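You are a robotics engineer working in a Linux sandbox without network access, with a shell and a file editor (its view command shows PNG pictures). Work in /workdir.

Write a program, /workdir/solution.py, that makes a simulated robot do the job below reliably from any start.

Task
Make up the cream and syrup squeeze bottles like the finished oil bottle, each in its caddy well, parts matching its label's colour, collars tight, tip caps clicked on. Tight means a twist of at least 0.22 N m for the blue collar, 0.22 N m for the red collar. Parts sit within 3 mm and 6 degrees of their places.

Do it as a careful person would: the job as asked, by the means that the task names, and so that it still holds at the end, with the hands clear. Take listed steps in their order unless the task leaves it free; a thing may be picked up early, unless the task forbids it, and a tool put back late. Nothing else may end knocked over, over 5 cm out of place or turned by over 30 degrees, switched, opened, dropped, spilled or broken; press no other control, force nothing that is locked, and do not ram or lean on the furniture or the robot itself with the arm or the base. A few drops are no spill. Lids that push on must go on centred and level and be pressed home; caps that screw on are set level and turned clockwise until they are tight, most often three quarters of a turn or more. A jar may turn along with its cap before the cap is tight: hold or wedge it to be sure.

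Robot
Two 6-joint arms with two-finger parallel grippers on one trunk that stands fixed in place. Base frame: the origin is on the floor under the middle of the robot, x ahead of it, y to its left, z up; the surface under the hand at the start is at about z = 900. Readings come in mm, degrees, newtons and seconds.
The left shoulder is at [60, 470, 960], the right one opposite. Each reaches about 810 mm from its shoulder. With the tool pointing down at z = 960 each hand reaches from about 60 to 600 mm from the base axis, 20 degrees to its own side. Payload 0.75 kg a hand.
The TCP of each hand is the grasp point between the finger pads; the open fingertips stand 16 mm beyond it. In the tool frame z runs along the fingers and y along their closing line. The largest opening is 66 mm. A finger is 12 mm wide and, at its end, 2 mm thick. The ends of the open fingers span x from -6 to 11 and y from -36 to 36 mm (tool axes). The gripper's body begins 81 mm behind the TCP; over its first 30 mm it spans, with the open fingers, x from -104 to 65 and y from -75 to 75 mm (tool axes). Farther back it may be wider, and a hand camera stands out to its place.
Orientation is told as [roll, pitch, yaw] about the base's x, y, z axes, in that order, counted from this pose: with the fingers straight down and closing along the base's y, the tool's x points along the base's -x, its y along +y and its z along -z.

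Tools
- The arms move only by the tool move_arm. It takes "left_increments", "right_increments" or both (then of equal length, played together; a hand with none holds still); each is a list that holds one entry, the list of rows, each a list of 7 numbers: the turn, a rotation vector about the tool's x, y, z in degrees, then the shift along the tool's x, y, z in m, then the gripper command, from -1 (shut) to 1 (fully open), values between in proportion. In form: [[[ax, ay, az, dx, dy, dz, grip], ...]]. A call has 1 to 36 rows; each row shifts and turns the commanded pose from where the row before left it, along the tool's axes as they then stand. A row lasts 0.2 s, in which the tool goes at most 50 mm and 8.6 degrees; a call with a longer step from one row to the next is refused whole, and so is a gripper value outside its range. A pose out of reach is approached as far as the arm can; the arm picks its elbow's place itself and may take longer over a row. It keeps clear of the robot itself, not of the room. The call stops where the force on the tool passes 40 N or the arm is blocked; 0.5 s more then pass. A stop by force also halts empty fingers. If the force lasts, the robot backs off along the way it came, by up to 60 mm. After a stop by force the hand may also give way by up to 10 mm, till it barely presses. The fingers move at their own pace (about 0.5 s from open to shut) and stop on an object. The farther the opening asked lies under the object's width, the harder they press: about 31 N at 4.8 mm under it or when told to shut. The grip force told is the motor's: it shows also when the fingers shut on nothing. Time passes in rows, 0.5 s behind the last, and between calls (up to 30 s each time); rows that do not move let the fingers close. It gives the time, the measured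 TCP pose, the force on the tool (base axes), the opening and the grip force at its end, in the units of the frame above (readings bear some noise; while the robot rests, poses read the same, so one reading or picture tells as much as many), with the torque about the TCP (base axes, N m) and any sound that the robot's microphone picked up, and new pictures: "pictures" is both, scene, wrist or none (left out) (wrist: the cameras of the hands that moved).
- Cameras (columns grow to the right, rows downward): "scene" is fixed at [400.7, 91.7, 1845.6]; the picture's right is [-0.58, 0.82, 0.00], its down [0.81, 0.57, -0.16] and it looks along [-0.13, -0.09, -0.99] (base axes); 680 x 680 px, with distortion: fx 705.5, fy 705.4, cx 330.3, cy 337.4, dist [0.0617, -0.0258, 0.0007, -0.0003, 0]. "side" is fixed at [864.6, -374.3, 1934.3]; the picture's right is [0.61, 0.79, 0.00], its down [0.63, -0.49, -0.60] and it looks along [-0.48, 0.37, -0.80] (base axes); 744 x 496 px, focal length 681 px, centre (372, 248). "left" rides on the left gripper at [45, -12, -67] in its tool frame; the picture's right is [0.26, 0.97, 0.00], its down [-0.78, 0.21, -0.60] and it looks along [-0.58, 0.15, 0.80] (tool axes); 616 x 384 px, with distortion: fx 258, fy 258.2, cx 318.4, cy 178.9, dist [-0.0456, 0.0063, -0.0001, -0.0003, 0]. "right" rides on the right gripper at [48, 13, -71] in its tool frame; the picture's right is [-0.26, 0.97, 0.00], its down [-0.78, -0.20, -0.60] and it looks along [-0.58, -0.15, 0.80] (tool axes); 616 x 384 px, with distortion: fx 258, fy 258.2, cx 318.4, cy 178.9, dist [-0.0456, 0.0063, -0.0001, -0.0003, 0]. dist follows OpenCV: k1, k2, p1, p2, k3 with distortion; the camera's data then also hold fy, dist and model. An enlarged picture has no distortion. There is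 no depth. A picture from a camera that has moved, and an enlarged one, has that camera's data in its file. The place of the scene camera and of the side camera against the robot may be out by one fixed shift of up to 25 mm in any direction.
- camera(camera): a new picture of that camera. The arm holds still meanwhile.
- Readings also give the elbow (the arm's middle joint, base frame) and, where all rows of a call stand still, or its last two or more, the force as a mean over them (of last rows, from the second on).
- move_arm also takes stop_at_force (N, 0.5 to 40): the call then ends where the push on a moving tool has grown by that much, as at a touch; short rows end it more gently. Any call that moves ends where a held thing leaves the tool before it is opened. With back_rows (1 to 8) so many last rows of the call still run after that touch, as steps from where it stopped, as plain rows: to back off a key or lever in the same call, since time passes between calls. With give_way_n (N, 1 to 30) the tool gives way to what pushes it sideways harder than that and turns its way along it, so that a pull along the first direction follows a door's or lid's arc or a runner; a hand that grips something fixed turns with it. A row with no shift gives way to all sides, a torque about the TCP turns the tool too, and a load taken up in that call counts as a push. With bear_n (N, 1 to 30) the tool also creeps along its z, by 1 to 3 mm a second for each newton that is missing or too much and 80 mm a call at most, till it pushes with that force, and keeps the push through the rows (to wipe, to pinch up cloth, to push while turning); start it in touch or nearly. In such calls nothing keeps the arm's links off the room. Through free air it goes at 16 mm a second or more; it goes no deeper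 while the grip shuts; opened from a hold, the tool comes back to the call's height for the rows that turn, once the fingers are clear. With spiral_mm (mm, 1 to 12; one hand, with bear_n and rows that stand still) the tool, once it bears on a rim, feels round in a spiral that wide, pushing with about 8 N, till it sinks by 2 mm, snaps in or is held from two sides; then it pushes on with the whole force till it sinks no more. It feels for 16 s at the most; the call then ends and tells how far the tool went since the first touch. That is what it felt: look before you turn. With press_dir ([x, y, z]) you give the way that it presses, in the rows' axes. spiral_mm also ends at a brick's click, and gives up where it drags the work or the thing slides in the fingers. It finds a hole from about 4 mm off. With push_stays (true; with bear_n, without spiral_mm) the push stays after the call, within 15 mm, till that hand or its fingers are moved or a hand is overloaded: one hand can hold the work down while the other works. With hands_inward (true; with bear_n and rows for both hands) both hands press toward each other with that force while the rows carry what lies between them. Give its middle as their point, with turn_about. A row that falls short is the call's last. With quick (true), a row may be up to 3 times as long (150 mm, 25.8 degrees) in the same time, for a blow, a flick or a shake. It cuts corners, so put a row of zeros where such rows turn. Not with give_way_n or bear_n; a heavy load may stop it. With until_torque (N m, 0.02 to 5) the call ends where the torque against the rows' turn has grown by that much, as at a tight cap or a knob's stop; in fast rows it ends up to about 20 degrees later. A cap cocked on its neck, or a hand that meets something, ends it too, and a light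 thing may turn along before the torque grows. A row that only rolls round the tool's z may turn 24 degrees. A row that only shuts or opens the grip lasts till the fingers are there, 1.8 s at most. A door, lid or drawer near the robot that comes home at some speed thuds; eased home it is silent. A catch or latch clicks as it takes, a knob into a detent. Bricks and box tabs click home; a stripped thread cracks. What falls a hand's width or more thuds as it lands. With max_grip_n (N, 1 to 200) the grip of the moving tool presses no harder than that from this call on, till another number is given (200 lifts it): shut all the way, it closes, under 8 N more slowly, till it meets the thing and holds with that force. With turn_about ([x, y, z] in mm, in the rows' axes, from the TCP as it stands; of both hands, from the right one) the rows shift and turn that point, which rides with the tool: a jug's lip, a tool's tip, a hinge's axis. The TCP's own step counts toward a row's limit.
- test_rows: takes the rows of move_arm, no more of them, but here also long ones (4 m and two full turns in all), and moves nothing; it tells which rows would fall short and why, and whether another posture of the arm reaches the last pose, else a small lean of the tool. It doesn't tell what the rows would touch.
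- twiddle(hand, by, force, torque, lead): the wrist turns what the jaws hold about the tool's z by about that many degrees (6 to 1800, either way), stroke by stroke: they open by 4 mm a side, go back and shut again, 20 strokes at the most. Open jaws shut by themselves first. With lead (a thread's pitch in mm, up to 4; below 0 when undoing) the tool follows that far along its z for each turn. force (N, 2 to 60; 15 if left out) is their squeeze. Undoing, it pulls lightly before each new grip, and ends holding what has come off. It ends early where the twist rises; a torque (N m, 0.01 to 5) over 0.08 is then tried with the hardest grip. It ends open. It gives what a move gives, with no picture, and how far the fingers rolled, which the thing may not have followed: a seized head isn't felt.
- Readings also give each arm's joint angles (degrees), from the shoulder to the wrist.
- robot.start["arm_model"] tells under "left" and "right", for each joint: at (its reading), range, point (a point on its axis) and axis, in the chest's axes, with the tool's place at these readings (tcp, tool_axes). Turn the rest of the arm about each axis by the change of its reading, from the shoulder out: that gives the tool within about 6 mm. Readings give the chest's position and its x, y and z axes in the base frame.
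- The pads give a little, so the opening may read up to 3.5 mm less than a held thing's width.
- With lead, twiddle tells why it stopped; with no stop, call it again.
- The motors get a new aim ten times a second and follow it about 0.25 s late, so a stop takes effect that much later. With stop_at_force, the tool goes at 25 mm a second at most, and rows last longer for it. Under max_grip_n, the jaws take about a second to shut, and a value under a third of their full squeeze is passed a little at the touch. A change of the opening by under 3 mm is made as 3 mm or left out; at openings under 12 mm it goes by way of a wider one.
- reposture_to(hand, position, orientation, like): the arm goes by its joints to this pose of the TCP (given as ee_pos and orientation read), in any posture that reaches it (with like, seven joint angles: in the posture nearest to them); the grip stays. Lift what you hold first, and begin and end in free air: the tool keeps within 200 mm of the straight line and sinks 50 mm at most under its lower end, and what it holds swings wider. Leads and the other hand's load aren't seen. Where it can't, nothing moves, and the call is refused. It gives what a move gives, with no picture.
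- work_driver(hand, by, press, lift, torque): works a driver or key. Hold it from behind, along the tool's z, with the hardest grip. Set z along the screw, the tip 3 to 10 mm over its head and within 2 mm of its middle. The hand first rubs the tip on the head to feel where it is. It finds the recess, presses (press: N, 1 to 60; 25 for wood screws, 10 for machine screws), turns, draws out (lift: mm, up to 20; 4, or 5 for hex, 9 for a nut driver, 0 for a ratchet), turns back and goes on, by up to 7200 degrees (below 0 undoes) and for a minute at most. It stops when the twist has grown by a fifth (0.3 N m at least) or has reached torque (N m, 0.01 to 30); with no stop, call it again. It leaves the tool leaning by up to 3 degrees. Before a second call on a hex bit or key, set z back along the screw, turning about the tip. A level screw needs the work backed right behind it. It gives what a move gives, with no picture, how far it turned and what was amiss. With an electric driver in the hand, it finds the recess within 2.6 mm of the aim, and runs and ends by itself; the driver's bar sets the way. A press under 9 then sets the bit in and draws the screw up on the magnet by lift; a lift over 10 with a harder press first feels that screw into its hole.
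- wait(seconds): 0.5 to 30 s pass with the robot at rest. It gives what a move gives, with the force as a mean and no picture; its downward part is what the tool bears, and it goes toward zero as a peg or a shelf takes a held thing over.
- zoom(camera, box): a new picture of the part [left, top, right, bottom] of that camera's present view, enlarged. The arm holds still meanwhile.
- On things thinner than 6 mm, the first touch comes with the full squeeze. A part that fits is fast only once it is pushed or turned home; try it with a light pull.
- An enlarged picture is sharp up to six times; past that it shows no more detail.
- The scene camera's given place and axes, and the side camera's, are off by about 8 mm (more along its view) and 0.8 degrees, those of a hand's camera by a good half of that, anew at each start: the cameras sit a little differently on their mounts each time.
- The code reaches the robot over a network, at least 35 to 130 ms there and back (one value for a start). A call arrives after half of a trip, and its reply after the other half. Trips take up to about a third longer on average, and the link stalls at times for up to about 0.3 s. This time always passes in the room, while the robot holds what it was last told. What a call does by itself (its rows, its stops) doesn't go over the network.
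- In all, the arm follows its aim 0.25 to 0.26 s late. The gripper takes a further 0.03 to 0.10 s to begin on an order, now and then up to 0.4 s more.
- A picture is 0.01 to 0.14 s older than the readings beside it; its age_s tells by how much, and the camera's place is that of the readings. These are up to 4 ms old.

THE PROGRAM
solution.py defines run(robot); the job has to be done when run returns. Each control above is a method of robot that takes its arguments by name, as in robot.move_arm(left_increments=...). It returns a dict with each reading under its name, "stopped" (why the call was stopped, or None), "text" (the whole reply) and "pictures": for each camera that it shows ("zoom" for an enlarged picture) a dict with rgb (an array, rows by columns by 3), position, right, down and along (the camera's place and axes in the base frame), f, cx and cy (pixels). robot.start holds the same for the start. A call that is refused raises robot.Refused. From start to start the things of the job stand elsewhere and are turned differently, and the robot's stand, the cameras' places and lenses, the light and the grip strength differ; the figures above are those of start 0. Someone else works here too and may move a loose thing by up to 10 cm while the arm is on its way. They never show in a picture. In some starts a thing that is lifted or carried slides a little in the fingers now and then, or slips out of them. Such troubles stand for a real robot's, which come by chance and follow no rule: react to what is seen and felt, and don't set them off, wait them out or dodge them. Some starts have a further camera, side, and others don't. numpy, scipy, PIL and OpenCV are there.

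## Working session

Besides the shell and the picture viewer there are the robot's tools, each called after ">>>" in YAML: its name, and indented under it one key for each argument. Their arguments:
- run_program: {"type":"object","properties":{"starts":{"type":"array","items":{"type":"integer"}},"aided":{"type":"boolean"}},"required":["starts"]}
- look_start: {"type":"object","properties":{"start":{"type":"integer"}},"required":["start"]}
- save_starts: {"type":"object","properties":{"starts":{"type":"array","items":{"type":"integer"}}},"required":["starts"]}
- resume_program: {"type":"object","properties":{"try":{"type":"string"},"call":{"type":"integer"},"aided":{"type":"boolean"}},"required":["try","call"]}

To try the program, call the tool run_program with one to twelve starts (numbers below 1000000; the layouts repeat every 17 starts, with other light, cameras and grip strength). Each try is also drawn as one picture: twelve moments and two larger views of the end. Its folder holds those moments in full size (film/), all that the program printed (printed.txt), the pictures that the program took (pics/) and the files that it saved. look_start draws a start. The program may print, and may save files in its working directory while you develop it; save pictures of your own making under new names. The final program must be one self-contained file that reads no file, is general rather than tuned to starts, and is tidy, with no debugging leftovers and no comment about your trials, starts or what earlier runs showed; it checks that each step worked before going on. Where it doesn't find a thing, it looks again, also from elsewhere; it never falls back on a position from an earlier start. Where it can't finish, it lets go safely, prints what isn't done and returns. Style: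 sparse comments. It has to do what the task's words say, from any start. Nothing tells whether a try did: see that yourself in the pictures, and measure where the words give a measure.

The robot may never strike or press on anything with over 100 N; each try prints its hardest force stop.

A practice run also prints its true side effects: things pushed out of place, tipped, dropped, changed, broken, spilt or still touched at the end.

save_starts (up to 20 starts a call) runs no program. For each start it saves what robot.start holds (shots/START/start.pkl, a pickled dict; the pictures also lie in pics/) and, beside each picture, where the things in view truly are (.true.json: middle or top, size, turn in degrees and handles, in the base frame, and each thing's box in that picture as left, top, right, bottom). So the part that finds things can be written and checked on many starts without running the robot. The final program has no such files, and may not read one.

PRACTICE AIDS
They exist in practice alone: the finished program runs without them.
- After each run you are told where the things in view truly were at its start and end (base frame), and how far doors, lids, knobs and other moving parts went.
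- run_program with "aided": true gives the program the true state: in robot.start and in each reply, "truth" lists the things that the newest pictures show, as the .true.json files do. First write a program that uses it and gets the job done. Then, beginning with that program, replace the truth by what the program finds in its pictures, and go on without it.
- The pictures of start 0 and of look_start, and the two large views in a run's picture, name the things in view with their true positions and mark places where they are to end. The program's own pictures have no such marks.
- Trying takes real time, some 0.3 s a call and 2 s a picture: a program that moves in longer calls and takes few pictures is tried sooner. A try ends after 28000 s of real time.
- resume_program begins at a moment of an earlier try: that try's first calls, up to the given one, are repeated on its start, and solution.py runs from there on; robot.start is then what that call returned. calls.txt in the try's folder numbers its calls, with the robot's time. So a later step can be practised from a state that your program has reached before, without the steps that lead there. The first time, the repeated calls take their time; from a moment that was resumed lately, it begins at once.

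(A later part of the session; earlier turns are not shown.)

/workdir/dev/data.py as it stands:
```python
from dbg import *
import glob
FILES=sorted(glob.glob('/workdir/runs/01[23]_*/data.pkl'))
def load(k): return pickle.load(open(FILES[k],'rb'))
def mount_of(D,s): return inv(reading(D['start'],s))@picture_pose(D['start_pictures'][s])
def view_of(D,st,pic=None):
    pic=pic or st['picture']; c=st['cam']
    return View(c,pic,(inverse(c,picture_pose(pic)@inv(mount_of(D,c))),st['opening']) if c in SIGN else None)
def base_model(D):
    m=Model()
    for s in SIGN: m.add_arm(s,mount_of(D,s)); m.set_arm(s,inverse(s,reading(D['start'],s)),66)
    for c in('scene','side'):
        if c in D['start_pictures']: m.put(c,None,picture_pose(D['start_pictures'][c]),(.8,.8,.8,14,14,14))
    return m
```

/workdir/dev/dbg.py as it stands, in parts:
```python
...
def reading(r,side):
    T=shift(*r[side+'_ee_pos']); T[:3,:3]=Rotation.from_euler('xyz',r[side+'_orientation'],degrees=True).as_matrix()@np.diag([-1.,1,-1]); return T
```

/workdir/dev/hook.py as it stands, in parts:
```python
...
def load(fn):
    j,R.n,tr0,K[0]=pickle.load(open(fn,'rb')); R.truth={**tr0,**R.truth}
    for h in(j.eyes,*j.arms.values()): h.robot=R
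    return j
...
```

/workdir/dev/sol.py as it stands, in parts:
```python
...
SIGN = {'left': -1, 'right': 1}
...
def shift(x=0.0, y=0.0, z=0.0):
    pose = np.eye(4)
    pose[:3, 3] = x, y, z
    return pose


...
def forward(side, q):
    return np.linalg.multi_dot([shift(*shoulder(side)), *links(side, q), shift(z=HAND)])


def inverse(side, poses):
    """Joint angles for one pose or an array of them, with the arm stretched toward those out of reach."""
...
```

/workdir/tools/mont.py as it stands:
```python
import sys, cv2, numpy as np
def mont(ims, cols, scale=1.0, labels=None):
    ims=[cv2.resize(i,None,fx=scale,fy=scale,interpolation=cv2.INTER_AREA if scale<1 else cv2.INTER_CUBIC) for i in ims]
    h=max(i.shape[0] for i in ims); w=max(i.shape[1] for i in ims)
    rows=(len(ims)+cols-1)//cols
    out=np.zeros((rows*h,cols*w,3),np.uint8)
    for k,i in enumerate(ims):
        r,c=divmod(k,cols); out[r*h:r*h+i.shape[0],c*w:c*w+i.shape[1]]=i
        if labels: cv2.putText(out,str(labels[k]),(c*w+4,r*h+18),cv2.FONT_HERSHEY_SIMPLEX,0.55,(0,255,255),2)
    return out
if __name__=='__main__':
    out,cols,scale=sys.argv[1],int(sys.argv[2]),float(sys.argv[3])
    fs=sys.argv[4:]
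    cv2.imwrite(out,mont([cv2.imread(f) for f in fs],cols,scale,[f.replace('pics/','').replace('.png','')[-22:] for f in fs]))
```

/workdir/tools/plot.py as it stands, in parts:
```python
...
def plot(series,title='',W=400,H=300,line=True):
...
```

View /workdir/runs/015_start0/film.png

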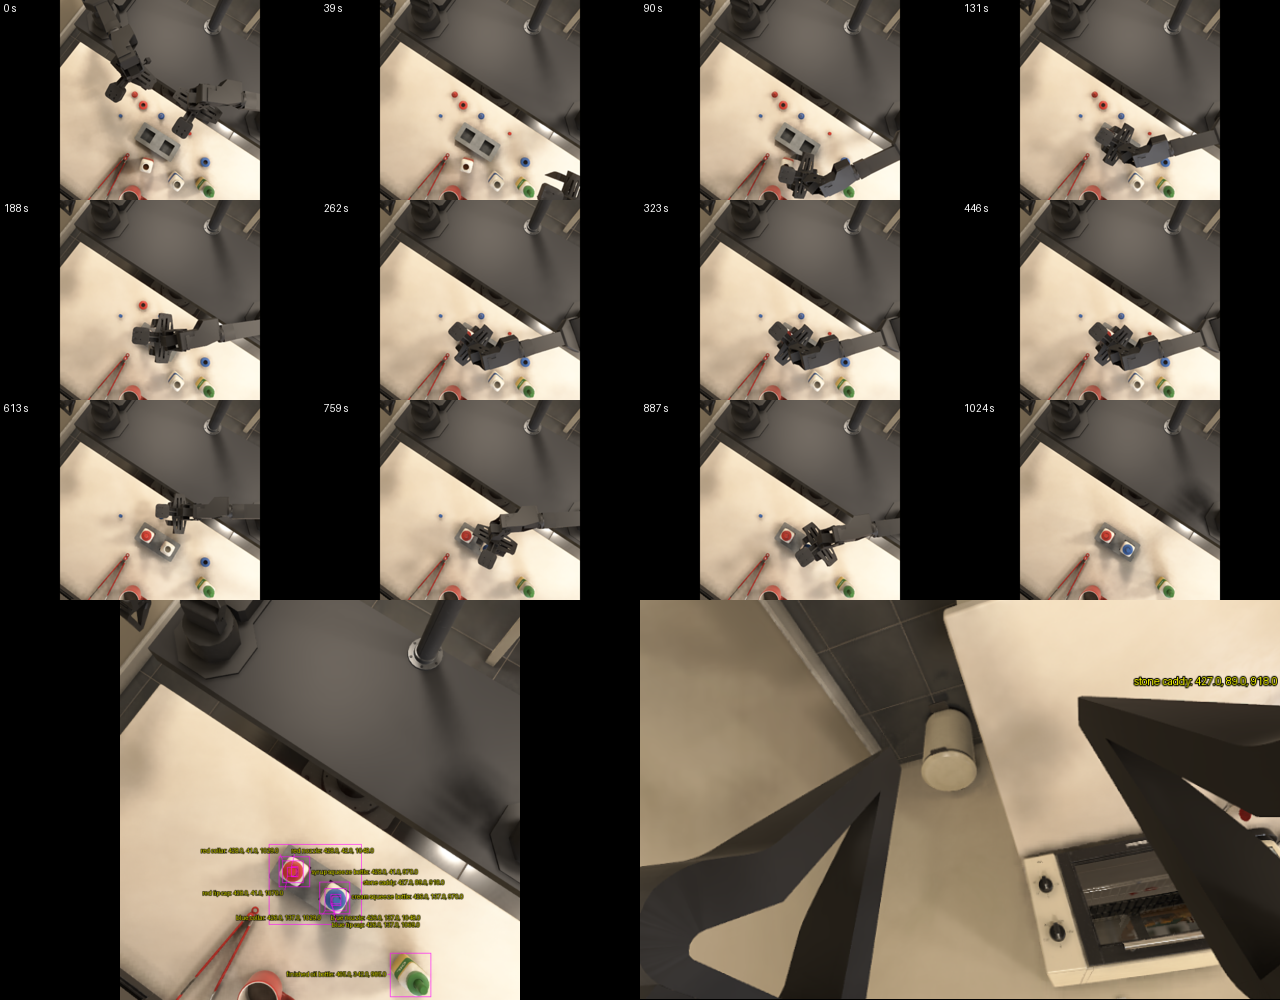

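```bash
cd /workdir; grep -E '==|!!|FAILED|TROUBLE' runs/015_start0/log.txt | sed -E "s/\{.*\}//" | cut -c1-150; awk -F'[][ ]' '$2>=345 && $2<=425' runs/015_start0/log.txt | grep -v ' pic' | sed -E 's/ +/ /g' | cut -c1-150 | tail -62
```

```text
[27 61s] == fit red bottle (checkpoint 27) real 13s cpu 15s pics 1
[27 61s] == transfer red bottle  (checkpoint 27) real 13s cpu 15s pics 1
[82 147s] == fit red nozzle (checkpoint 82) real 104s cpu 29s pics 12
[82 147s] == transfer red nozzle  (checkpoint 82) real 104s cpu 30s pics 12
[111 186s] == fit red collar (checkpoint 111) real 151s cpu 37s pics 20
[111 186s] == transfer red collar  (checkpoint 111) real 151s cpu 37s pics 20
[139 226s] == tighten red collar (checkpoint 139) real 206s cpu 46s pics 28
[377 503s] == fit red cap (checkpoint 377) real 518s cpu 61s pics 41
[377 503s] == transfer red cap  (checkpoint 377) real 519s cpu 61s pics 41
[388 518s]   pic68 left ccad:0.89/0.3 bbot:0.80/0.4 rcap:0.98/0.1 S3 FAILED 
[392 527s]   pic70 left rcol:0.98/0.3 rnoz:0.95/0.2 bcap:1.00/0.1 rcap:1.00/0.3 S1 FAILED 
[422 558s] == fit blue bottle (checkpoint 422) real 626s cpu 71s pics 49
[422 558s] == transfer blue bottle  (checkpoint 422) real 627s cpu 71s pics 49
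[457 605s] == fit blue nozzle (checkpoint 457) real 708s cpu 81s pics 57
[457 605s] == transfer blue nozzle  (checkpoint 457) real 709s cpu 81s pics 57
[486 644s] == fit blue collar (checkpoint 486) real 763s cpu 90s pics 65
[486 644s] == transfer blue collar  (checkpoint 486) real 764s cpu 91s pics 65
[514 683s] == tighten blue collar (checkpoint 514) real 830s cpu 99s pics 73
[517 689s]   pic98 left ccad:1.00/0.3 goil:0.83/0.3 bcol:0.99/0.3 rcol:0.85/0.3 bnoz:0.91/0.2 rnoz:1.00/0.3 bbot:0.83/0.4 rcap:0.99/0.2 S4 FAILED 
[754 964s] == fit blue cap (checkpoint 754) real 1367s cpu 115s pics 86
[754 964s] == transfer blue cap  (checkpoint 754) real 1367s cpu 115s pics 86
[795 1016s] !! stopped=None | left joints allow a turn about the tool's z of: [170.0, -170.0] heard: snap
[357 481s] l 11 [ 424.7 45.9 1042.5 1. 28. ] miss [-0.54 0.19 -0.74] turn 0.2 F [-8.1 13.6 -5.8] Tz -0.11 w51.8 ++--++ 
[358 481s] red collar in red bottle local [ 0.24 -0.21 113.02] lean 1.0 | at [ 428.57 46.1 1021.04] lean 0.8 | true [429.0, 41.0] z1021.0 yaw -42 tilt
[359 483s] l 1 [ 424.9 45.9 1042.5 1. 28. ] miss [ 0.04 0.32 -0.54] turn 0.2 F [-3.1 4.8 -0.8] Tz -0.09 w51.8 +++-++ 
[361 485s] l 1 [ 424.9 46.2 1041.5 -4. 28. ] miss [-0.26 0.25 -1.55] turn 0.5 F [ 9.5 -15.2 5.5] Tz 0.13 w38.0 --++-- 
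[362 486s] l 1 [ 424.9 46.5 1041.4 -9. 28. ] miss [-0.61 0.06 -1.61] turn 0.4 F [ 8.7 -13.7 4.5] Tz 0.14 w38.0 --++-- 
[363 487s] l 1 [ 425. 46.9 1041.4 -14. 28. ] miss [-0.45 0.47 -1.66] turn 0.3 F [ 8. -12.1 3.1] Tz 0.11 w38.0 --++-- 
[364 488s] l 1 [ 425.1 47.2 1041.4 -19. 28. ] miss [-0.53 0.42 -1.89] turn 0.4 F [ 7.9 -11.8 2.8] Tz 0.06 w38.0 --++-- 
[365 488s] l 1 [ 425.2 47.5 1041.3 -24. 28. ] miss [-0.12 0.07 -1.72] turn 0.7 F [ 7.9 -10.1 1.9] Tz 0.13 w38.0 --++-- 
[366 489s] l 1 [ 425.3 47.7 1041.3 -29. 28. ] miss [-0.12 0.12 -1.85] turn 0.9 F [ 8.3 -12.3 3.7] Tz 0.20 w38.0 --++-- 
[367 490s] l 1 [ 425.5 48. 1041.2 -34. 28. ] miss [-0.66 0.22 -1.66] turn 1.4 F [ 7.6 -11.9 3.6] Tz 0.36 w38.0 --++-- 
[368 491s] l 1 [ 425.7 48.3 1041.2 -39. 28. ] miss [-0.85 0.42 -1.74] turn 1.5 F [ 10.4 -13.2 3.1] Tz 0.38 w38.0 --++-- 
[369 492s] l 1 [ 425.9 48.5 1041.1 -44. 28. ] miss [-0.82 0.58 -1.82] turn 1.7 F [ 11.8 -13.8 3.7] Tz 0.44 w38.0 --++-- 
[370 493s] l 1 [ 425.7 48.3 1042.1 -39. 28. ] miss [ 0.35 0.52 -1.03] turn 0.6 F [ 7. -7.9 0.1] Tz -0.04 w37.8 +-+-++ 
[372 498s] l 11 [ 426.1 48.7 1042.1 -49. 28. ] miss [-0.66 -0.52 -2.02] turn 0.6 F [ 8.5 -9.4 1. ] Tz -0.02 w51.8 --++-- 
[373 498s] red collar in red bottle local [ -0.09 -0.18 112.85] lean 0.4 | at [ 428.07 46.72 1020.88] lean 0.3 | true [429.0, 42.0] z1021.0 yaw -74 ti
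[374 499s] l 1 [ 425.6 49.4 1042.4 -49. 28. ] miss [-0.37 -0.22 -1.2 ] turn 0.2 F [ 4.5 -6.5 -0.3] Tz 0.05 w51.8 --++-- 
[376 501s] l 2 [ 422.6 53. 1053.2 -49. 28. ] miss [ 0.6 -0.23 2.42] turn 0.4 F [ 1.2 -2. -4.5] Tz 0.04 w51.8 ---++- 
[377 503s] l 4 [ 411.8 65.4 1087.1 -49. 28. ] miss [0.3 0.13 0.48] turn 0.3 F [ 3.4 -3. -2.7] Tz -0.03 w51.8 +---++ 
[379 508s] l 9 [ 276.8 235.1 1028.4 -47.3 28. ] miss [-0.69 -0.44 -4.16] turn 0.8 F [ 5.7 -6.8 2.8] Tz -0.01 w36.8 --++-- 
[381 510s] l 3 [300.6 209.2 962.2 -47.3 28. ] miss [ 2.14 -0.3 0.99] turn 0.2 F [0. 0. 5.8] Tz -0.01 w36.8 ++++-- 
[382 510s] red cap in None local [317.47 191.15 900. ] lean 0.0 | at [317.47 191.15 900. ] lean 0.0 | true [319.0, 187.0] z900.0 yaw -82 tilt 0
[383 513s] l 3 [308.7 200.7 940.1 -47.3 28. ] miss [ 1.82 -1.55 1.55] turn 0.7 F [-2.8 2.9 2.6] Tz -0.06 w36.8 -+++-- 
[384 514s] l 2 [312.5 196.6 929.5 -47.3 28. ] miss [-0.13 0.31 -0.35] turn 0.2 F [-5.1 4.1 0.8] Tz -0.04 w36.8 -+-+-- 
[385 515s] l 1 [315. 193.8 922.5 -47.3 28. ] miss [-0.32 0.43 -0.48] turn 0.2 F [-1.7 1.8 3.8] Tz -0.01 w36.8 +++--+ 
[387 518s] l 5 [315. 193.8 947.5 -47.3 28. ] miss [-1.36 0.03 1.73] turn 0.7 F [ 2.2 -0.2 -6.5] Tz 0.05 w13.8 ----++ 
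[388 518s] red cap in left tool local [ 8.11 -0.05 21.8 ] lean 152.4 | at [318.46 191.7 922.46] lean 0.5 | true [320.0, 188.0] z922.0 yaw -81 tilt 0
[389 524s] l 12 [ 392.4 87.8 1115.7 -49. 27.6] miss [-0.96 1.41 1.61] turn 0.5 F [-5. 5.3 -4.2] Tz 0.00 w13.8 ++--++ 
[390 524s] red cap in left tool local [ 7.8 -0.1 22.04] lean 152.6 | at [ 395.51 84.03 1090.87] lean 0.6 | true [397.0, 79.0] z1091.0 yaw -80 tilt 1
[390 524s] red nozzle in red bottle local [ 0.1 -0.06 115. ] lean 0.1 | at [ 427.87 46.93 1023.06] lean 0.2 | true [428.0, 42.0] z1023.0 yaw 125 tilt 
[391 527s] l 6 [ 425.7 49.6 1109.8 -49. 27.4] miss [ 0.02 1.13 -1.16] turn 0.1 F [ 11.5 -11.1 8.3] Tz -0.02 w13.8 +-+--+ 
[392 527s] red cap in left tool local [ 7.63 -0.01 22.26] lean 152.5 | at [ 427.79 45.62 1087.79] lean 0.1 | true [428.0, 40.0] z1088.0 yaw -80 tilt 1
[392 527s] red nozzle in red bottle local [ 0.09 -0.05 115. ] lean 0.1 | at [ 427.86 46.93 1023.07] lean 0.2 | true [428.0, 42.0] z1023.0 yaw 125 tilt
[393 529s] l 1 [ 425.4 49.7 1103.9 -49. 27.5] miss [0.53 0.86 0.99] turn 0.2 F [ 10.5 -13.2 7.1] Tz -0.01 w13.8 --++-- 
[394 530s] l 1 [ 425.5 49.7 1100.9 -49. 27.5] miss [-0.97 0.36 -0.91] turn 0.2 F [ 11. -12.1 7.1] Tz 0.02 w13.8 --+--- 
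[395 530s] red cap in left tool local [ 7.64 0.01 22.23] lean 152.9 | at [ 428.82 46.37 1078.4 ] lean 0.6 | true [429.0, 41.0] z1078.0 yaw -80 tilt 0
[396 532s] l 1 [ 425.6 49.6 1098.4 -49. 27.1] miss [-0.58 0.13 -0.82] turn 0.3 F [ 11.3 -10.5 5.6] Tz 0.00 w13.8 +-+--+ 
[397 533s] l 1 [ 425.6 49.6 1098.4 -49. 27.1] miss [ 0.41 -0.2 0.98] turn 0.3 F [ 12. -11.7 6.2] Tz -0.06 w13.8 +-+-++ 
[398 534s] l 1 [ 425.6 49.6 1098.4 -49. 27.1] miss [ 0.69 -0.33 -0.34] turn 0.3 F [ 0.1 -0.9 -3.9] Tz 0.04 w13.8 ---++- 
[399 535s] l 1 [ 425.6 49.6 1098.4 -49. 27.1] miss [-0.07 -0.71 -0.91] turn 0.3 F [ 7.8 -9.7 3.3] Tz 0.02 w13.8 --++-- 
[400 536s] l 1 [ 425.6 49.6 1098.4 -49. 27.1] miss [-1.17 0.2 0.2 ] turn 0.5 F [ 11.7 -11.7 6.8] Tz -0.04 w13.8 +-+--+ 
[401 536s] l 1 [ 425.6 49.6 1098.4 -49. 27.1] miss [ 2.07 0.22 -0.61] turn 0.2 F [ 3.4 -3.1 -2.1] Tz 0.03 w13.8 +--++- 
[402 538s] l 1 [ 425.6 49.6 1098.4 -49. 27.1] miss [-0.55 0.02 -0.76] turn 0.5 F [ 10.4 -10.5 5.3] Tz -0.07 w13.8 --+--- 
[403 539s] l 2 [ 425.6 49.6 1092.9 -49. 27.1] miss [-0.48 -0.21 0.84] turn 0.2 F [ 11. -12. 5.7] Tz -0.04 w13.8 --++-+ T
[404 540s] l 2 [ 425.6 49.6 1087.4 -49. 27.1] miss [-0.45 -0.11 2.06] turn 0.2 F [ 11.4 -12.9 6.6] Tz -0.01 w13.8 --++-- T
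[405 541s] l 2 [ 425.6 49.6 1081.9 -49. 27.1] miss [ 0.41 -0.02 -2.57] turn 0.6 F [ 8. -8.9 4.7] Tz 0.03 w13.8 +-++-- T
[406 541s] red cap in left tool local [ 7.62 0.01 22.25] lean 152.8 | at [ 427.46 47.07 1061.21] lean 0.5 | true [428.0, 42.0] z1061.0 yaw -80 tilt 1
[407 543s] l 1 [ 425.5 49.6 1079.9 -49. 27.2] miss [ 0.45 0.01 -4.7 ] turn 0.5 F [ 5.4 -6. 1.7] Tz -0.01 w13.8 --++-+ T
[408 544s] l 1 [ 425.5 49.6 1077.9 -49. 27.2] miss [ 0.46 -0.09 -6.7 ] turn 0.5 F [ 7.4 -8.2 5.7] Tz -0.04 w13.8 --++-- T
[409 545s] l 1 [ 425.5 49.6 1075.9 -49. 27.2] miss [-0.16 0.08 -8.49] turn 0.7 F [ 9.3 -10.2 9. ] Tz -0.02 w13.8 --++-- T
[410 546s] l 1 [ 425.5 49.6 1073.9 -49. 27.2] miss [ 0.05 -0.06 -10.48] turn 0.8 F [ 9.2 -10.9 9.8] Tz 0.04 w13.8 --++-- T
[411 547s] l 1 [ 425.5 49.6 1071.9 -49. 27.2] miss [ 0.18 -0.24 -12.46] turn 0.8 F [-0.4 -0.3 1.5] Tz 0.07 w13.8 --++-- T
[412 548s] l 1 [ 425.6 49.6 1069.9 -49. 27.2] miss [ 0.3 -0.32 -14.51] turn 0.8 F [ 5.1 -4.4 5.2] Tz -0.06 w13.8 +-+--- T
[413 549s] l 1 [ 425.6 49.6 1067.9 -49. 27.2] miss [ 0.97 -1.6 -16.92] turn 0.4 F [-8. 7.9 -3.8] Tz 0.04 w13.8 --++-- T
[414 550s] l 1 [ 425.6 49.6 1065.9 -49. 27.2] miss [ 0.25 -0.83 -18.51] turn 0.4 F [-5.7 6.9 -3. ] Tz -0.01 w13.8 --++-- T
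[415 551s] l 1 [ 425.6 49.6 1063.9 -49. 27.2] miss [ -0.25 -0.03 -20.19] turn 0.6 F [-4.1 3.7 0.7] Tz 0.08 w13.8 --++-- T
[416 552s] l 1 [ 425.6 49.6 1061.9 -49. 27.2] miss [ -0.66 0.51 -22.18] turn 0.7 F [ 3.4 -3.6 10.2] Tz -0.02 w13.8 +-++-- T
[417 553s] l 1 [ 425.6 49.6 1059.9 -49. 27.2] miss [ -0.09 -0.08 -24.21] turn 0.4 F [-1.9 1.4 5.4] Tz 0.01 w13.8 +-++-- T
[418 554s] l 3 [ 425.5 49.6 1081.4 -49. 27.2] miss [ 2.21 -1.34 -9.15] turn 1.3 F [-4.8 4.6 -6.1] Tz 0.04 w13.8 +--++- 
[420 556s] l 2 [ 422.5 53.1 1092.3 -49. 27.2] miss [-1.28 1.19 5.22] turn 0.7 F [-8.5 11.2 -5.8] Tz 0.02 w36.8 ++--++ 
[421 558s] l 4 [ 412. 65.1 1126.5 -49. 27.2] miss [-1.7 1.47 7.31] turn 0.8 F [ 0.5 -1.2 -5.4] Tz -0.01 w36.8 +---++ 
[422 558s] red cap in red nozzle local [-0.3 -0.1 37.69] lean 0.1 | at [ 428.07 46.48 1060.77] lean 0.3 | true [428.0, 41.0] z1061.0 yaw -84 tilt 0
[424 563s] l 9 [ 448.9 246.5 1094.4 -5.3 28. ] miss [ 1.37 1.66 -0.23] turn 0.1 F [ 9.2 -7. 3.9] Tz 0.04 w65.8 --+--+ 
```

```bash
cd /workdir; cat > dev/k1.py <<'E'
from dbg import *
from plot import *
def series(run,ck):
    j=pickle.load(open(ck,'rb'))[0]; L=pickle.load(open(run+'/log.pkl','rb')); cmd={s:a.command.copy() for s,a in j.arms.items()}; out=[]
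    for k,kw,r in L:
        for s in SIGN:
            if k=='move_arm' and s+'_increments' in kw:
                for row in kw[s+'_increments'][0]:
                    T=shift(*np.array(row[3:6])*1000); T[:3,:3]=Rotation.from_rotvec(row[:3],degrees=True).as_matrix(); cmd[s]=cmd[s]@T
                Tr=reading(r,s); q=inverse(s,Tr); qc=inverse(s,cmd[s]); J=np.zeros((6,6))
                for i in range(6):
                    d=np.zeros(6); d[i]=.01; T2=forward(s,q+d); J[:3,i]=(T2[:3,3]-Tr[:3,3])/1000/np.radians(.01); J[3:,i]=Rotation.from_matrix(T2[:3,:3]@Tr[:3,:3].T).as_rotvec()/np.radians(.01)
                w=np.r_[r[s+'_ft_force'],r[s+'_wrist_torque']]; out.append((s,qc-q,-J.T@w,q,r[s+'_grip_width']))
    return out
if __name__=='__main__':
    o=[x for x in series('runs/015_start0','runs/015_start0/ck_27.pkl') if x[0]=='left']; D=np.array([x[1] for x in o]); T=np.array([x[2] for x in o]); Q=np.array([x[3] for x in o])
    sl=np.sin(np.radians(np.c_[Q[:,1],Q[:,1]+Q[:,2],Q[:,1]+Q[:,2]+Q[:,4]]))
    for i in range(6):
        A=np.c_[T[:,i],np.ones(len(T))]; c=np.linalg.lstsq(A,D[:,i],rcond=None)[0]; A2=np.c_[A,sl]; c2=np.linalg.lstsq(A2,D[:,i],rcond=None)[0]
        print(i,'deg/Nm',c,'res %.3f'%(D[:,i]-A@c).std(),c2,'res %.3f'%(D[:,i]-A2@c2).std(),'tau pct',np.percentile(T[:,i],[0,5,25,50,75,95,100]),'D',np.percentile(D[:,i],[0,5,25,50,75,95,100]))
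E
python3 dev/k1.py; cat tools/plot.py | head -30
```

```text
0 deg/Nm [ 0.08 -0.07] res 0.130 [ 0.08  0.33  0.09 -0.46  0.06] res 0.129 tau pct [-2.56 -1.53 -0.94 -0.32  0.19  0.95  1.97] D [-0.51 -0.3  -0.2  -0.12 -0.02  0.17  0.46]
1 deg/Nm [ 0.3  -1.15] res 1.132 [ 0.33  8.9  -0.65 -8.74 -2.94] res 1.068 tau pct [-4.36 -2.16 -0.77 -0.02  0.71  1.8   7.55] D [-3.26 -2.75 -2.37 -0.53 -0.07  0.3   1.98]
2 deg/Nm [0.12 0.03] res 0.331 [ 0.12  0.15 -0.12  0.09 -0.42] res 0.328 tau pct [-4.49 -3.65 -2.3   0.17  2.91  4.08  6.76] D [-1.5  -0.72 -0.3   0.07  0.42  0.81  1.16]
3 deg/Nm [ 0.33 -0.05] res 0.265 [ 0.31 -4.01  0.13  3.89  0.17] res 0.244 tau pct [-1.09 -0.28 -0.13 -0.01  0.1   0.32  0.75] D [-1.22 -0.45 -0.22 -0.04  0.11  0.4   0.91]
4 deg/Nm [-0.1  -0.38] res 0.347 [-0.1  -2.85  0.24  2.24  0.45] res 0.336 tau pct [-3.36 -2.7  -1.85  0.07  2.07  3.06  3.55] D [-1.4  -1.02 -0.69 -0.4  -0.1   0.31  0.59]
5 deg/Nm [ 3.56 -0.15] res 0.332 [ 3.29  5.9   0.19 -6.16 -0.03] res 0.299 tau pct [-0.37 -0.08 -0.04 -0.01  0.01  0.05  0.11] D [-1.61 -0.78 -0.45 -0.22  0.03  0.41  1.2 ]
import numpy as np, cv2
def plot(series,title='',W=400,H=300,line=True):
    im=np.full((H,W,3),255,np.uint8); X=np.concatenate([s[0] for s in series]); Y=np.concatenate([s[1] for s in series])
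    x0,x1,y0,y1=X.min(),X.max()+1e-9,Y.min(),Y.max()+1e-9
    f=lambda x,y:(int(10+(x-x0)/(x1-x0)*(W-20)),int(H-20-(y-y0)/(y1-y0)*(H-45)))
    cv2.line(im,f(x0,0),f(x1,0),(200,200,200)); cv2.line(im,f(0,y0),f(0,y1),(200,200,200))
    for (x,y),c in zip(series,[(200,0,0),(0,0,220),(0,150,0),(0,140,220),(160,0,160),(120,120,0),(0,0,0),(120,120,120)]):
        P=[f(a,b) for a,b in zip(x,y)]
        for i,p in enumerate(P):
            cv2.circle(im,p,2,c,-1)
            if line and i: cv2.line(im,P[i-1],p,c)
    cv2.putText(im,f'{title} x[{x0:.2f},{x1:.2f}] y[{y0:.2f},{y1:.2f}]',(4,14),0,0.42,(0,0,0),1); return im
```

```bash
cd /workdir; cat > dev/k2.py <<'E'
from dbg import *
from plot import *
def series(run,ck):
    j=pickle.load(open(ck,'rb'))[0]; L=pickle.load(open(run+'/log.pkl','rb')); cmd={s:a.command.copy() for s,a in j.arms.items()}; out=[]
    for n,(k,kw,r) in enumerate(L):
        for s in SIGN:
            if k=='move_arm' and s+'_increments' in kw:
                for row in kw[s+'_increments'][0]:
                    T=shift(*np.array(row[3:6])*1000); T[:3,:3]=Rotation.from_rotvec(row[:3],degrees=True).as_matrix(); cmd[s]=cmd[s]@T
                Tr=reading(r,s); q=inverse(s,Tr); qc=inverse(s,cmd[s]); J=np.zeros((6,6)); W=shift(z=-200)
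                for i in range(6):
                    d=np.zeros(6); d[i]=.01; T2=forward(s,q+d); J[:3,i]=((T2@W)[:3,3]-(Tr@W)[:3,3])/1000/np.radians(.01); J[3:,i]=Rotation.from_matrix(T2[:3,:3]@Tr[:3,:3].T).as_rotvec()/np.radians(.01)
                w=np.r_[r[s+'_ft_force'],r[s+'_wrist_torque']]; out.append((s,qc-q,-J.T@w,q,n+28,w))
    return out
o=[x for x in series('runs/015_start0','runs/015_start0/ck_27.pkl') if x[0]=='left']; D=np.array([x[1] for x in o]); T=np.array([x[2] for x in o]); Q=np.array([x[3] for x in o]); N=np.array([x[4] for x in o])
ims=[plot([(T[:,i],D[:,i]),(T[(N>405)&(N<418),i],D[(N>405)&(N<418),i]),(T[(N>784)&(N<796),i],D[(N>784)&(N<796),i]),(T[(N>37)&(N<78),i],D[(N>37)&(N<78),i])],'q%d'%(i+1),460,380,line=False) for i in range(6)]
cv2.imwrite('view/a.png',mont(ims,3))
for x in o:
    if 404<x[4]<419 or 783<x[4]<797: print(x[4],'D',x[1],'q',x[3],'w',x[5])
E
python3 dev/k2.py
```

```text
405 D [ 0.04 -2.11  0.48  0.06 -0.49 -0.08] q [47.6  21.84 58.92  4.78 70.66 -1.06] w [ 8.   -8.9   4.7   0.18  0.09  0.03]
407 D [-0.16 -2.1   0.87  0.1  -0.85 -0.09] q [47.61 21.76 59.05  4.79 70.57 -0.71] w [ 5.4  -6.    1.7  -0.11 -0.05 -0.01]
408 D [-0.19 -1.98  1.02  0.13 -1.   -0.29] q [47.6  21.74 59.08  4.79 70.57 -0.72] w [ 7.4  -8.2   5.7   0.2   0.16 -0.04]
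409 D [-0.18 -1.75  0.89  0.12 -0.72 -0.22] q [47.56 21.69 59.27  4.82 70.24 -0.79] w [  9.3  -10.2    9.     0.23   0.07  -0.02]
410 D [-0.16 -1.39  0.57  0.05 -0.35 -0.19] q [47.54 21.53 59.55  4.89 70.01 -0.77] w [  9.2  -10.9    9.8    0.18   0.08   0.04]
411 D [-0.11 -1.12  0.43 -0.09 -0.22 -0.16] q [47.51 21.47 59.65  4.97 69.96 -0.73] w [-0.4  -0.3   1.5  -0.16 -0.24  0.07]
412 D [-0.   -0.82  0.26 -0.13 -0.08  0.02] q [47.59 21.46 59.66  4.76 69.98 -0.85] w [ 5.1  -4.4   5.2   0.04  0.09 -0.06]
413 D [-0.15 -0.52  0.29 -0.   -0.48  0.18] q [47.55 21.5  59.39  4.76 70.61 -0.83] w [-8.    7.9  -3.8  -0.12 -0.26  0.04]
414 D [-0.13 -0.53  0.61 -0.01 -0.85 -0.  ] q [47.54 21.91 58.78  4.77 70.99 -0.46] w [-5.7   6.9  -3.   -0.02 -0.03 -0.01]
415 D [-0.1  -0.27  0.39 -0.09 -0.47 -0.09] q [47.53 21.93 58.86  4.84 70.67 -0.43] w [-4.1   3.7   0.7  -0.03 -0.1   0.08]
416 D [ 0.07 -0.12  0.42 -0.16 -0.27 -0.14] q [47.54 22.01 58.77  4.83 70.58 -0.43] w [ 3.4  -3.6  10.2   0.24  0.1  -0.02]
417 D [ 0.05  0.14  0.31 -0.15 -0.2   0.03] q [47.57 21.92 58.87  4.75 70.69 -0.63] w [-1.9   1.4   5.4   0.07  0.04  0.01]
418 D [ 0.06 -1.56  0.46 -0.27 -0.89  0.12] q [47.54 20.73 59.77  5.09 70.11 -1.  ] w [-4.8   4.6  -6.1  -0.16 -0.21  0.04]
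784 D [-0.07  0.01  0.51 -0.09 -0.3  -0.17] q [40.56  0.13 93.89  5.03 45.39 -1.05] w [ 2.4  -3.6   9.7   0.26  0.14 -0.03]
785 D [-0.06  0.01  0.66 -0.14  0.07 -0.12] q [40.56  0.08 94.04  5.05 45.09 -1.09] w [ 3.6  -3.5  11.6  -0.1  -0.13 -0.01]
786 D [-0.02  0.32  0.47 -0.2   0.28  0.04] q [40.53 -0.31 94.57  5.04 44.96 -1.19] w [ 4.5  -3.4  14.    0.17  0.16 -0.01]
787 D [ 0.17  0.53  0.45 -0.28  0.4   0.36] q [40.53 -0.33 94.6   5.04 44.95 -1.2 ] w [ 3.1  -1.   11.2  -0.06 -0.2   0.  ]
788 D [ 0.21  0.77  0.42 -0.29  0.43  0.4 ] q [40.52 -0.35 94.6   4.95 45.06 -1.05] w [ 0.3   0.4  10.   -0.19 -0.28 -0.03]
789 D [ 0.18  1.03  0.36 -0.19  0.52  0.12] q [40.59 -0.37 94.64  4.79 45.03 -0.81] w [ 3.1  -0.4  13.8   0.16  0.1  -0.02]
790 D [ 0.07  1.25  0.38  0.17  0.47 -0.29] q [40.69 -0.34 94.58  4.46 45.14 -0.42] w [-1.    3.1   9.7  -0.19 -0.3   0.01]
791 D [-0.13  1.42  0.47  0.29  0.41 -0.38] q [40.66 -0.29 94.49  4.58 45.18 -0.6 ] w [-4.    2.8   9.4  -0.1  -0.26  0.  ]
792 D [-0.24  1.63  0.45  0.56  0.54 -0.69] q [40.71 -0.3  94.57  4.45 45.01 -0.4 ] w [-0.6   1.2  15.6   0.2   0.11 -0.01]
793 D [-0.02  1.8   0.5  -0.21  0.54  0.25] q [40.4  -0.27 94.53  5.43 45.07 -1.56] w [-6.8   4.7  10.5  -0.11 -0.34  0.07]
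794 D [-0.06  1.98  0.56  0.27  0.51 -0.31] q [40.73 -0.26 94.52  4.33 45.11 -0.22] w [-5.1   5.2  11.3  -0.15 -0.26 -0.03]
795 D [-0.05  0.34 -0.69 -0.16  0.31 -0.01] q [40.54 -0.02 94.21  5.09 45.44 -1.25] w [-6.7   5.3  -2.5  -0.17 -0.24  0.  ]
796 D [-0.06  0.21 -0.73 -0.15  0.37 -0.02] q [40.56  0.11 94.24  5.09 45.38 -1.24] w [-4.7   3.6  -2.   -0.06 -0.19 -0.03]
```

View /workdir/view/a.png

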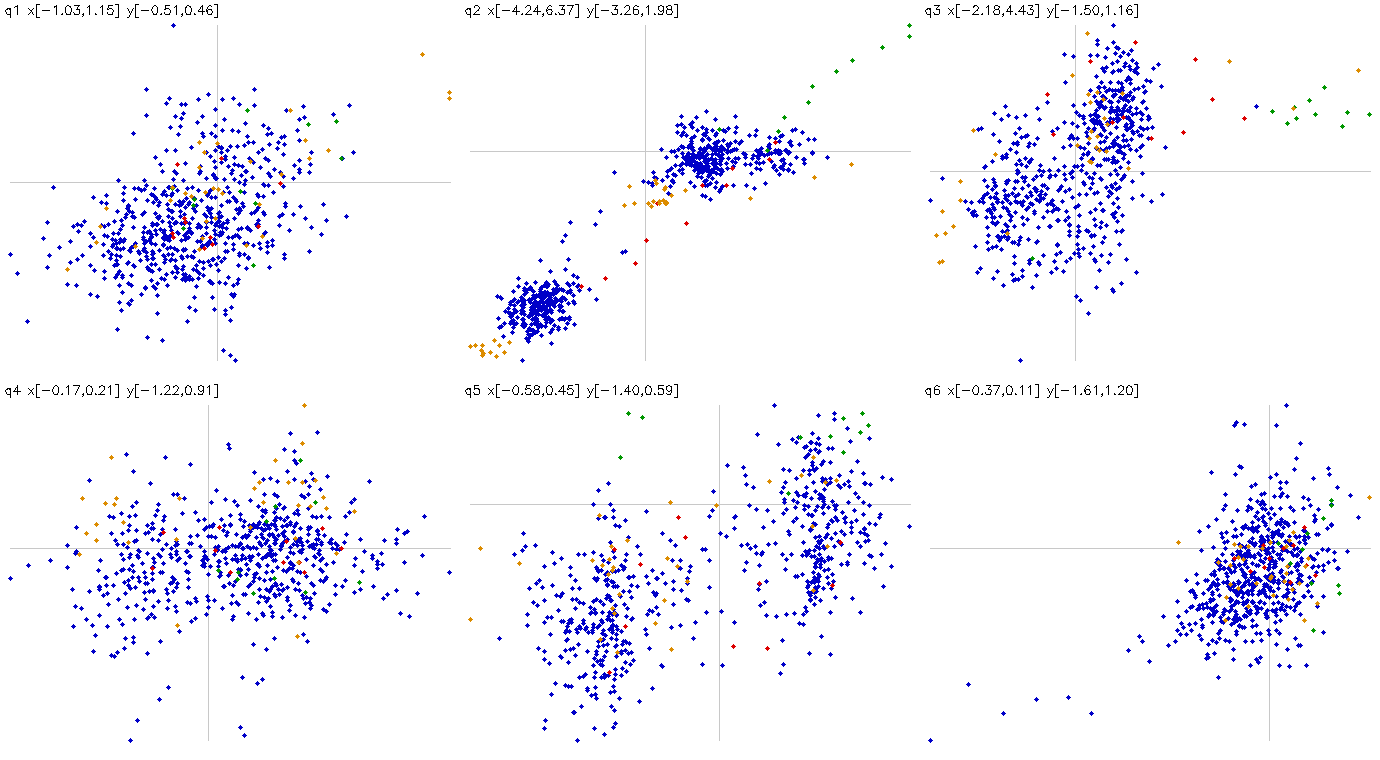

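```bash
cd /workdir; cat > dev/k3.py <<'E'
from data import *
from plot import *
R=[];ims=[]
for k in range(17):
    D=load(k)
    for s in SIGN:
        L=D['stair '+s]; C=np.array([l[0] for l in L]); Q=np.array([l[1] for l in L]); d=C-Q
        for a,b in((30,53),(62,73)):
            r=d[a:b]-d[a:b].mean(0); R.append(r)
        if k==3 and s=='left':
            ims=[plot([(np.arange(22,73),C[22:73,i]-C[22,i]),(np.arange(22,73),Q[22:73,i]-C[22,i])],'q%d'%(i+1),460,300) for i in range(6)]
R=np.concatenate(R); print(R.std(0)); print(np.corrcoef(R.T))
cv2.imwrite('view/a.png',mont(ims,3))
E
python3 dev/k3.py
```

```text
Traceback (most recent call last):
  File "/workdir/dev/k3.py", line 7, in <module>
    L=D['stair '+s]; C=np.array([l[0] for l in L]); Q=np.array([l[1] for l in L]); d=C-Q
      ~^^^^^^^^^^^^
KeyError: 'stair left'
```

View /workdir/view/a.png

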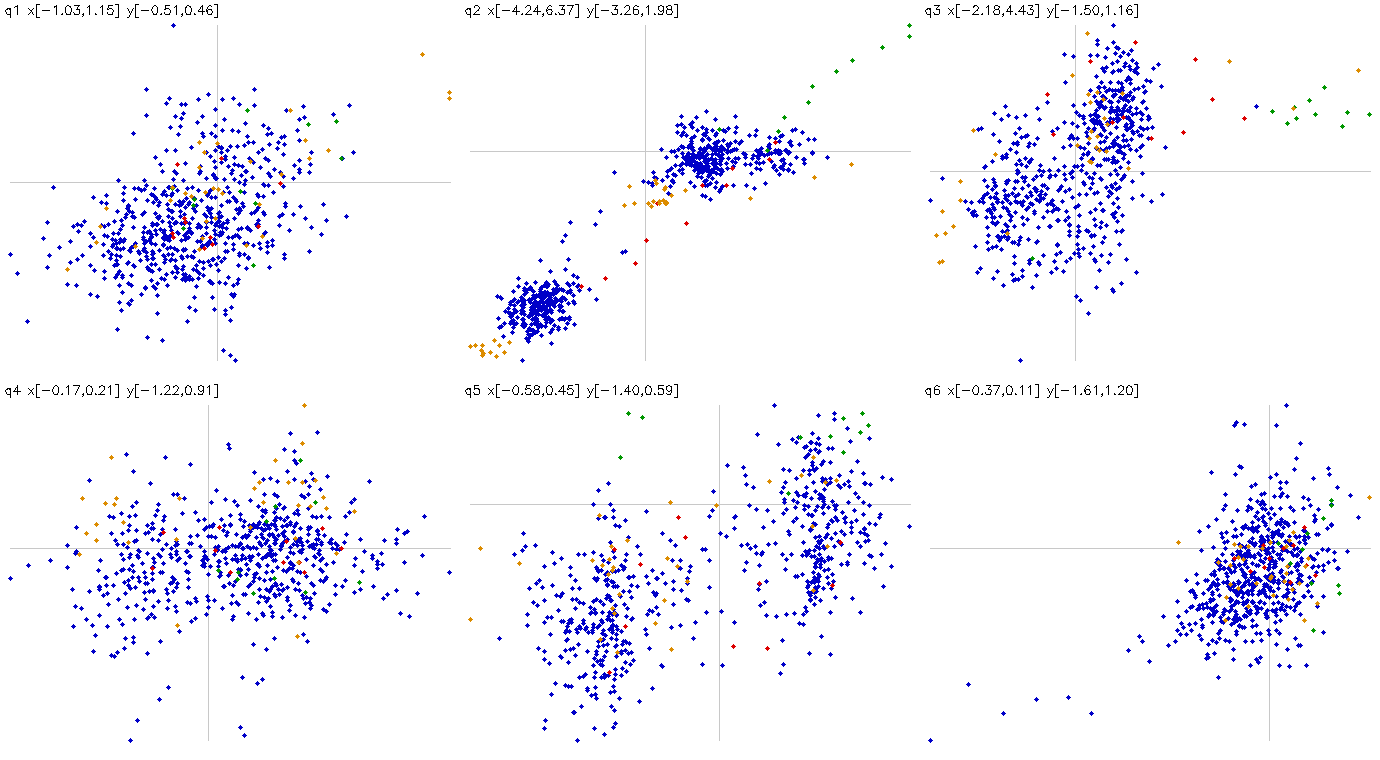

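```bash
cd /workdir; cat > dev/k3.py <<'E'
from data import *
from plot import *
R=[];ims=[]
for k in range(17):
    D=load(k)
    for s in SIGN:
        if 'stair '+s not in D: continue
        L=D['stair '+s]; C=np.array([l[0] for l in L]); Q=np.array([l[1] for l in L]); d=C-Q
        for a,b in((30,53),(62,73)):
            r=d[a:b]-d[a:b].mean(0); R.append(r)
        if not ims:
            ims=[plot([(np.arange(22,73),C[22:73,i]-C[22,i]),(np.arange(22,73),Q[22:73,i]-C[22,i])],'q%d'%(i+1),460,300) for i in range(6)]
R=np.concatenate(R); print(len(R),R.std(0)); print(np.corrcoef(R.T))
cv2.imwrite('view/a.png',mont(ims,3))
E
python3 dev/k3.py
```

```text
544 [0.06 0.39 0.19 0.13 0.2  0.15]
[[ 1.    0.05 -0.11 -0.58  0.    0.62]
 [ 0.05  1.    0.09 -0.07 -0.12 -0.01]
 [-0.11  0.09  1.    0.11 -0.67 -0.12]
 [-0.58 -0.07  0.11  1.   -0.01 -0.67]
 [ 0.   -0.12 -0.67 -0.01  1.    0.05]
 [ 0.62 -0.01 -0.12 -0.67  0.05  1.  ]]
```

View /workdir/view/a.png

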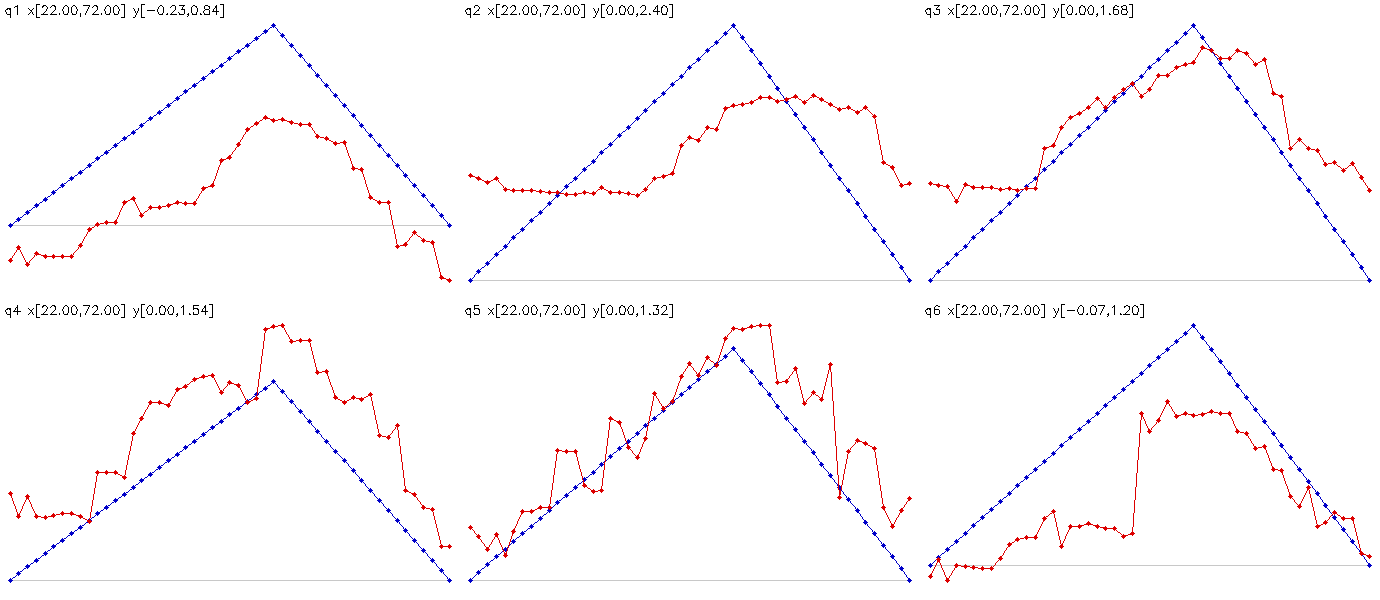

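```bash
cd /workdir; cat > dev/k4.py <<'E'
from dbg import *
L=pickle.load(open('runs/015_start0/log.pkl','rb')); E=[]; prev=None
for n,(k,kw,r) in enumerate(L):
    if k=='move_arm':
        q=inverse('left',reading(r,'left')); j=np.array(r['left_joint angles'])[[0,1,3,4,5,6]]
        if 760<n+28<775: print(n+28,q,j,r['left_ee_pos'],r['left_orientation'], r['right_ee_pos'],r['right_orientation'])
        E.append(np.r_[q,j])
E=np.array(E)
for i in range(6):
    A=np.c_[E[:,6+i],np.ones(len(E))]; c=np.linalg.lstsq(A,E[:,i],rcond=None)[0]; print(i,c,(E[:,i]-A@c).std())
E
python3 dev/k4.py
```

```text
761 [ 62.39  45.62  53.64 -23.22  45.06  42.94] [ 62.4  45.7  53.5 -23.1  45.1  42.8] [420.3, -98.4, 927.9] [-5.6, -40.6, -28.6] [223.3, -457.6, 1163.2] [-1.8, -11.8, 0.4]
762 [ 61.93  46.87  52.17 -22.36  45.14  41.49] [ 61.9  46.9  52.2 -22.3  45.1  41.4] [425.1, -99.9, 922.9] [-5.4, -40.4, -29.2] [223.3, -457.6, 1163.2] [-1.8, -11.8, 0.4]
763 [ 61.89  47.48  50.98 -22.18  45.55  41.25] [ 61.9  47.5  51.  -22.2  45.6  41.3] [426.6, -101.9, 923.3] [-5.5, -40.5, -29.1] [223.3, -457.6, 1163.2] [-1.8, -11.8, 0.4]
764 [ 61.91  47.46  51.01 -21.82  45.56  41.26] [ 61.9  47.5  50.9 -21.8  45.6  41.2] [425.6, -102.3, 923.1] [-5.9, -40.3, -28.8] [223.3, -457.6, 1163.2] [-1.8, -11.8, 0.4]
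765 [ 61.93  47.67  50.3  -21.51  46.59  40.98] [ 61.9  47.7  50.2 -21.5  46.7  40.9] [425.3, -101.7, 923.5] [-5.6, -39.8, -28.8] [223.3, -457.6, 1163.2] [-1.8, -11.8, 0.4]
766 [ 62.11  46.57  47.59 -20.78  49.69  39.4 ] [ 62.1  46.7  47.3 -20.7  49.9  39.3] [424.4, -102.8, 949.7] [-5.6, -40.4, -29.0] [223.3, -457.6, 1163.2] [-1.8, -11.8, 0.4]
768 [ 40.1  -15.1  104.27   5.27  48.49  -1.57] [ 40.1 -15.1 104.3   5.3  48.5  -1.7] [367.8, 192.8, 1122.3] [-5.7, -42.3, -37.5] [223.3, -457.6, 1163.2] [-1.8, -11.8, 0.4]
770 [40.39 -0.43 90.71  5.42 48.94 -1.22] [40.4 -0.4 90.7  5.4 48.9 -1.3] [422.4, 143.0, 1108.2] [-6.1, -40.7, -37.3] [223.3, -457.6, 1163.2] [-1.8, -11.8, 0.4]
772 [40.39 -0.39 90.68  5.36 49.23 -1.22] [40.4 -0.3 90.7  5.3 49.2 -1.2] [422.0, 143.4, 1107.4] [-6.0, -40.4, -37.4] [223.3, -457.6, 1163.2] [-1.8, -11.8, 0.4]
773 [40.49 -0.32 91.08  4.91 48.68 -1.11] [40.5 -0.3 91.1  5.  48.7 -1.2] [422.7, 143.4, 1105.0] [-5.5, -40.5, -37.7] [223.3, -457.6, 1163.2] [-1.8, -11.8, 0.4]
0 [ 1.   -0.05] 0.03611650557841493
1 [ 1.   -0.04] 0.0445850212057102
2 [ 1. -0.] 0.06838682717162797
3 [ 1.   -0.01] 0.05196586107722033
4 [ 1.   -0.11] 0.06418678451404242
5 [1.   0.04] 0.060303770870646346
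```

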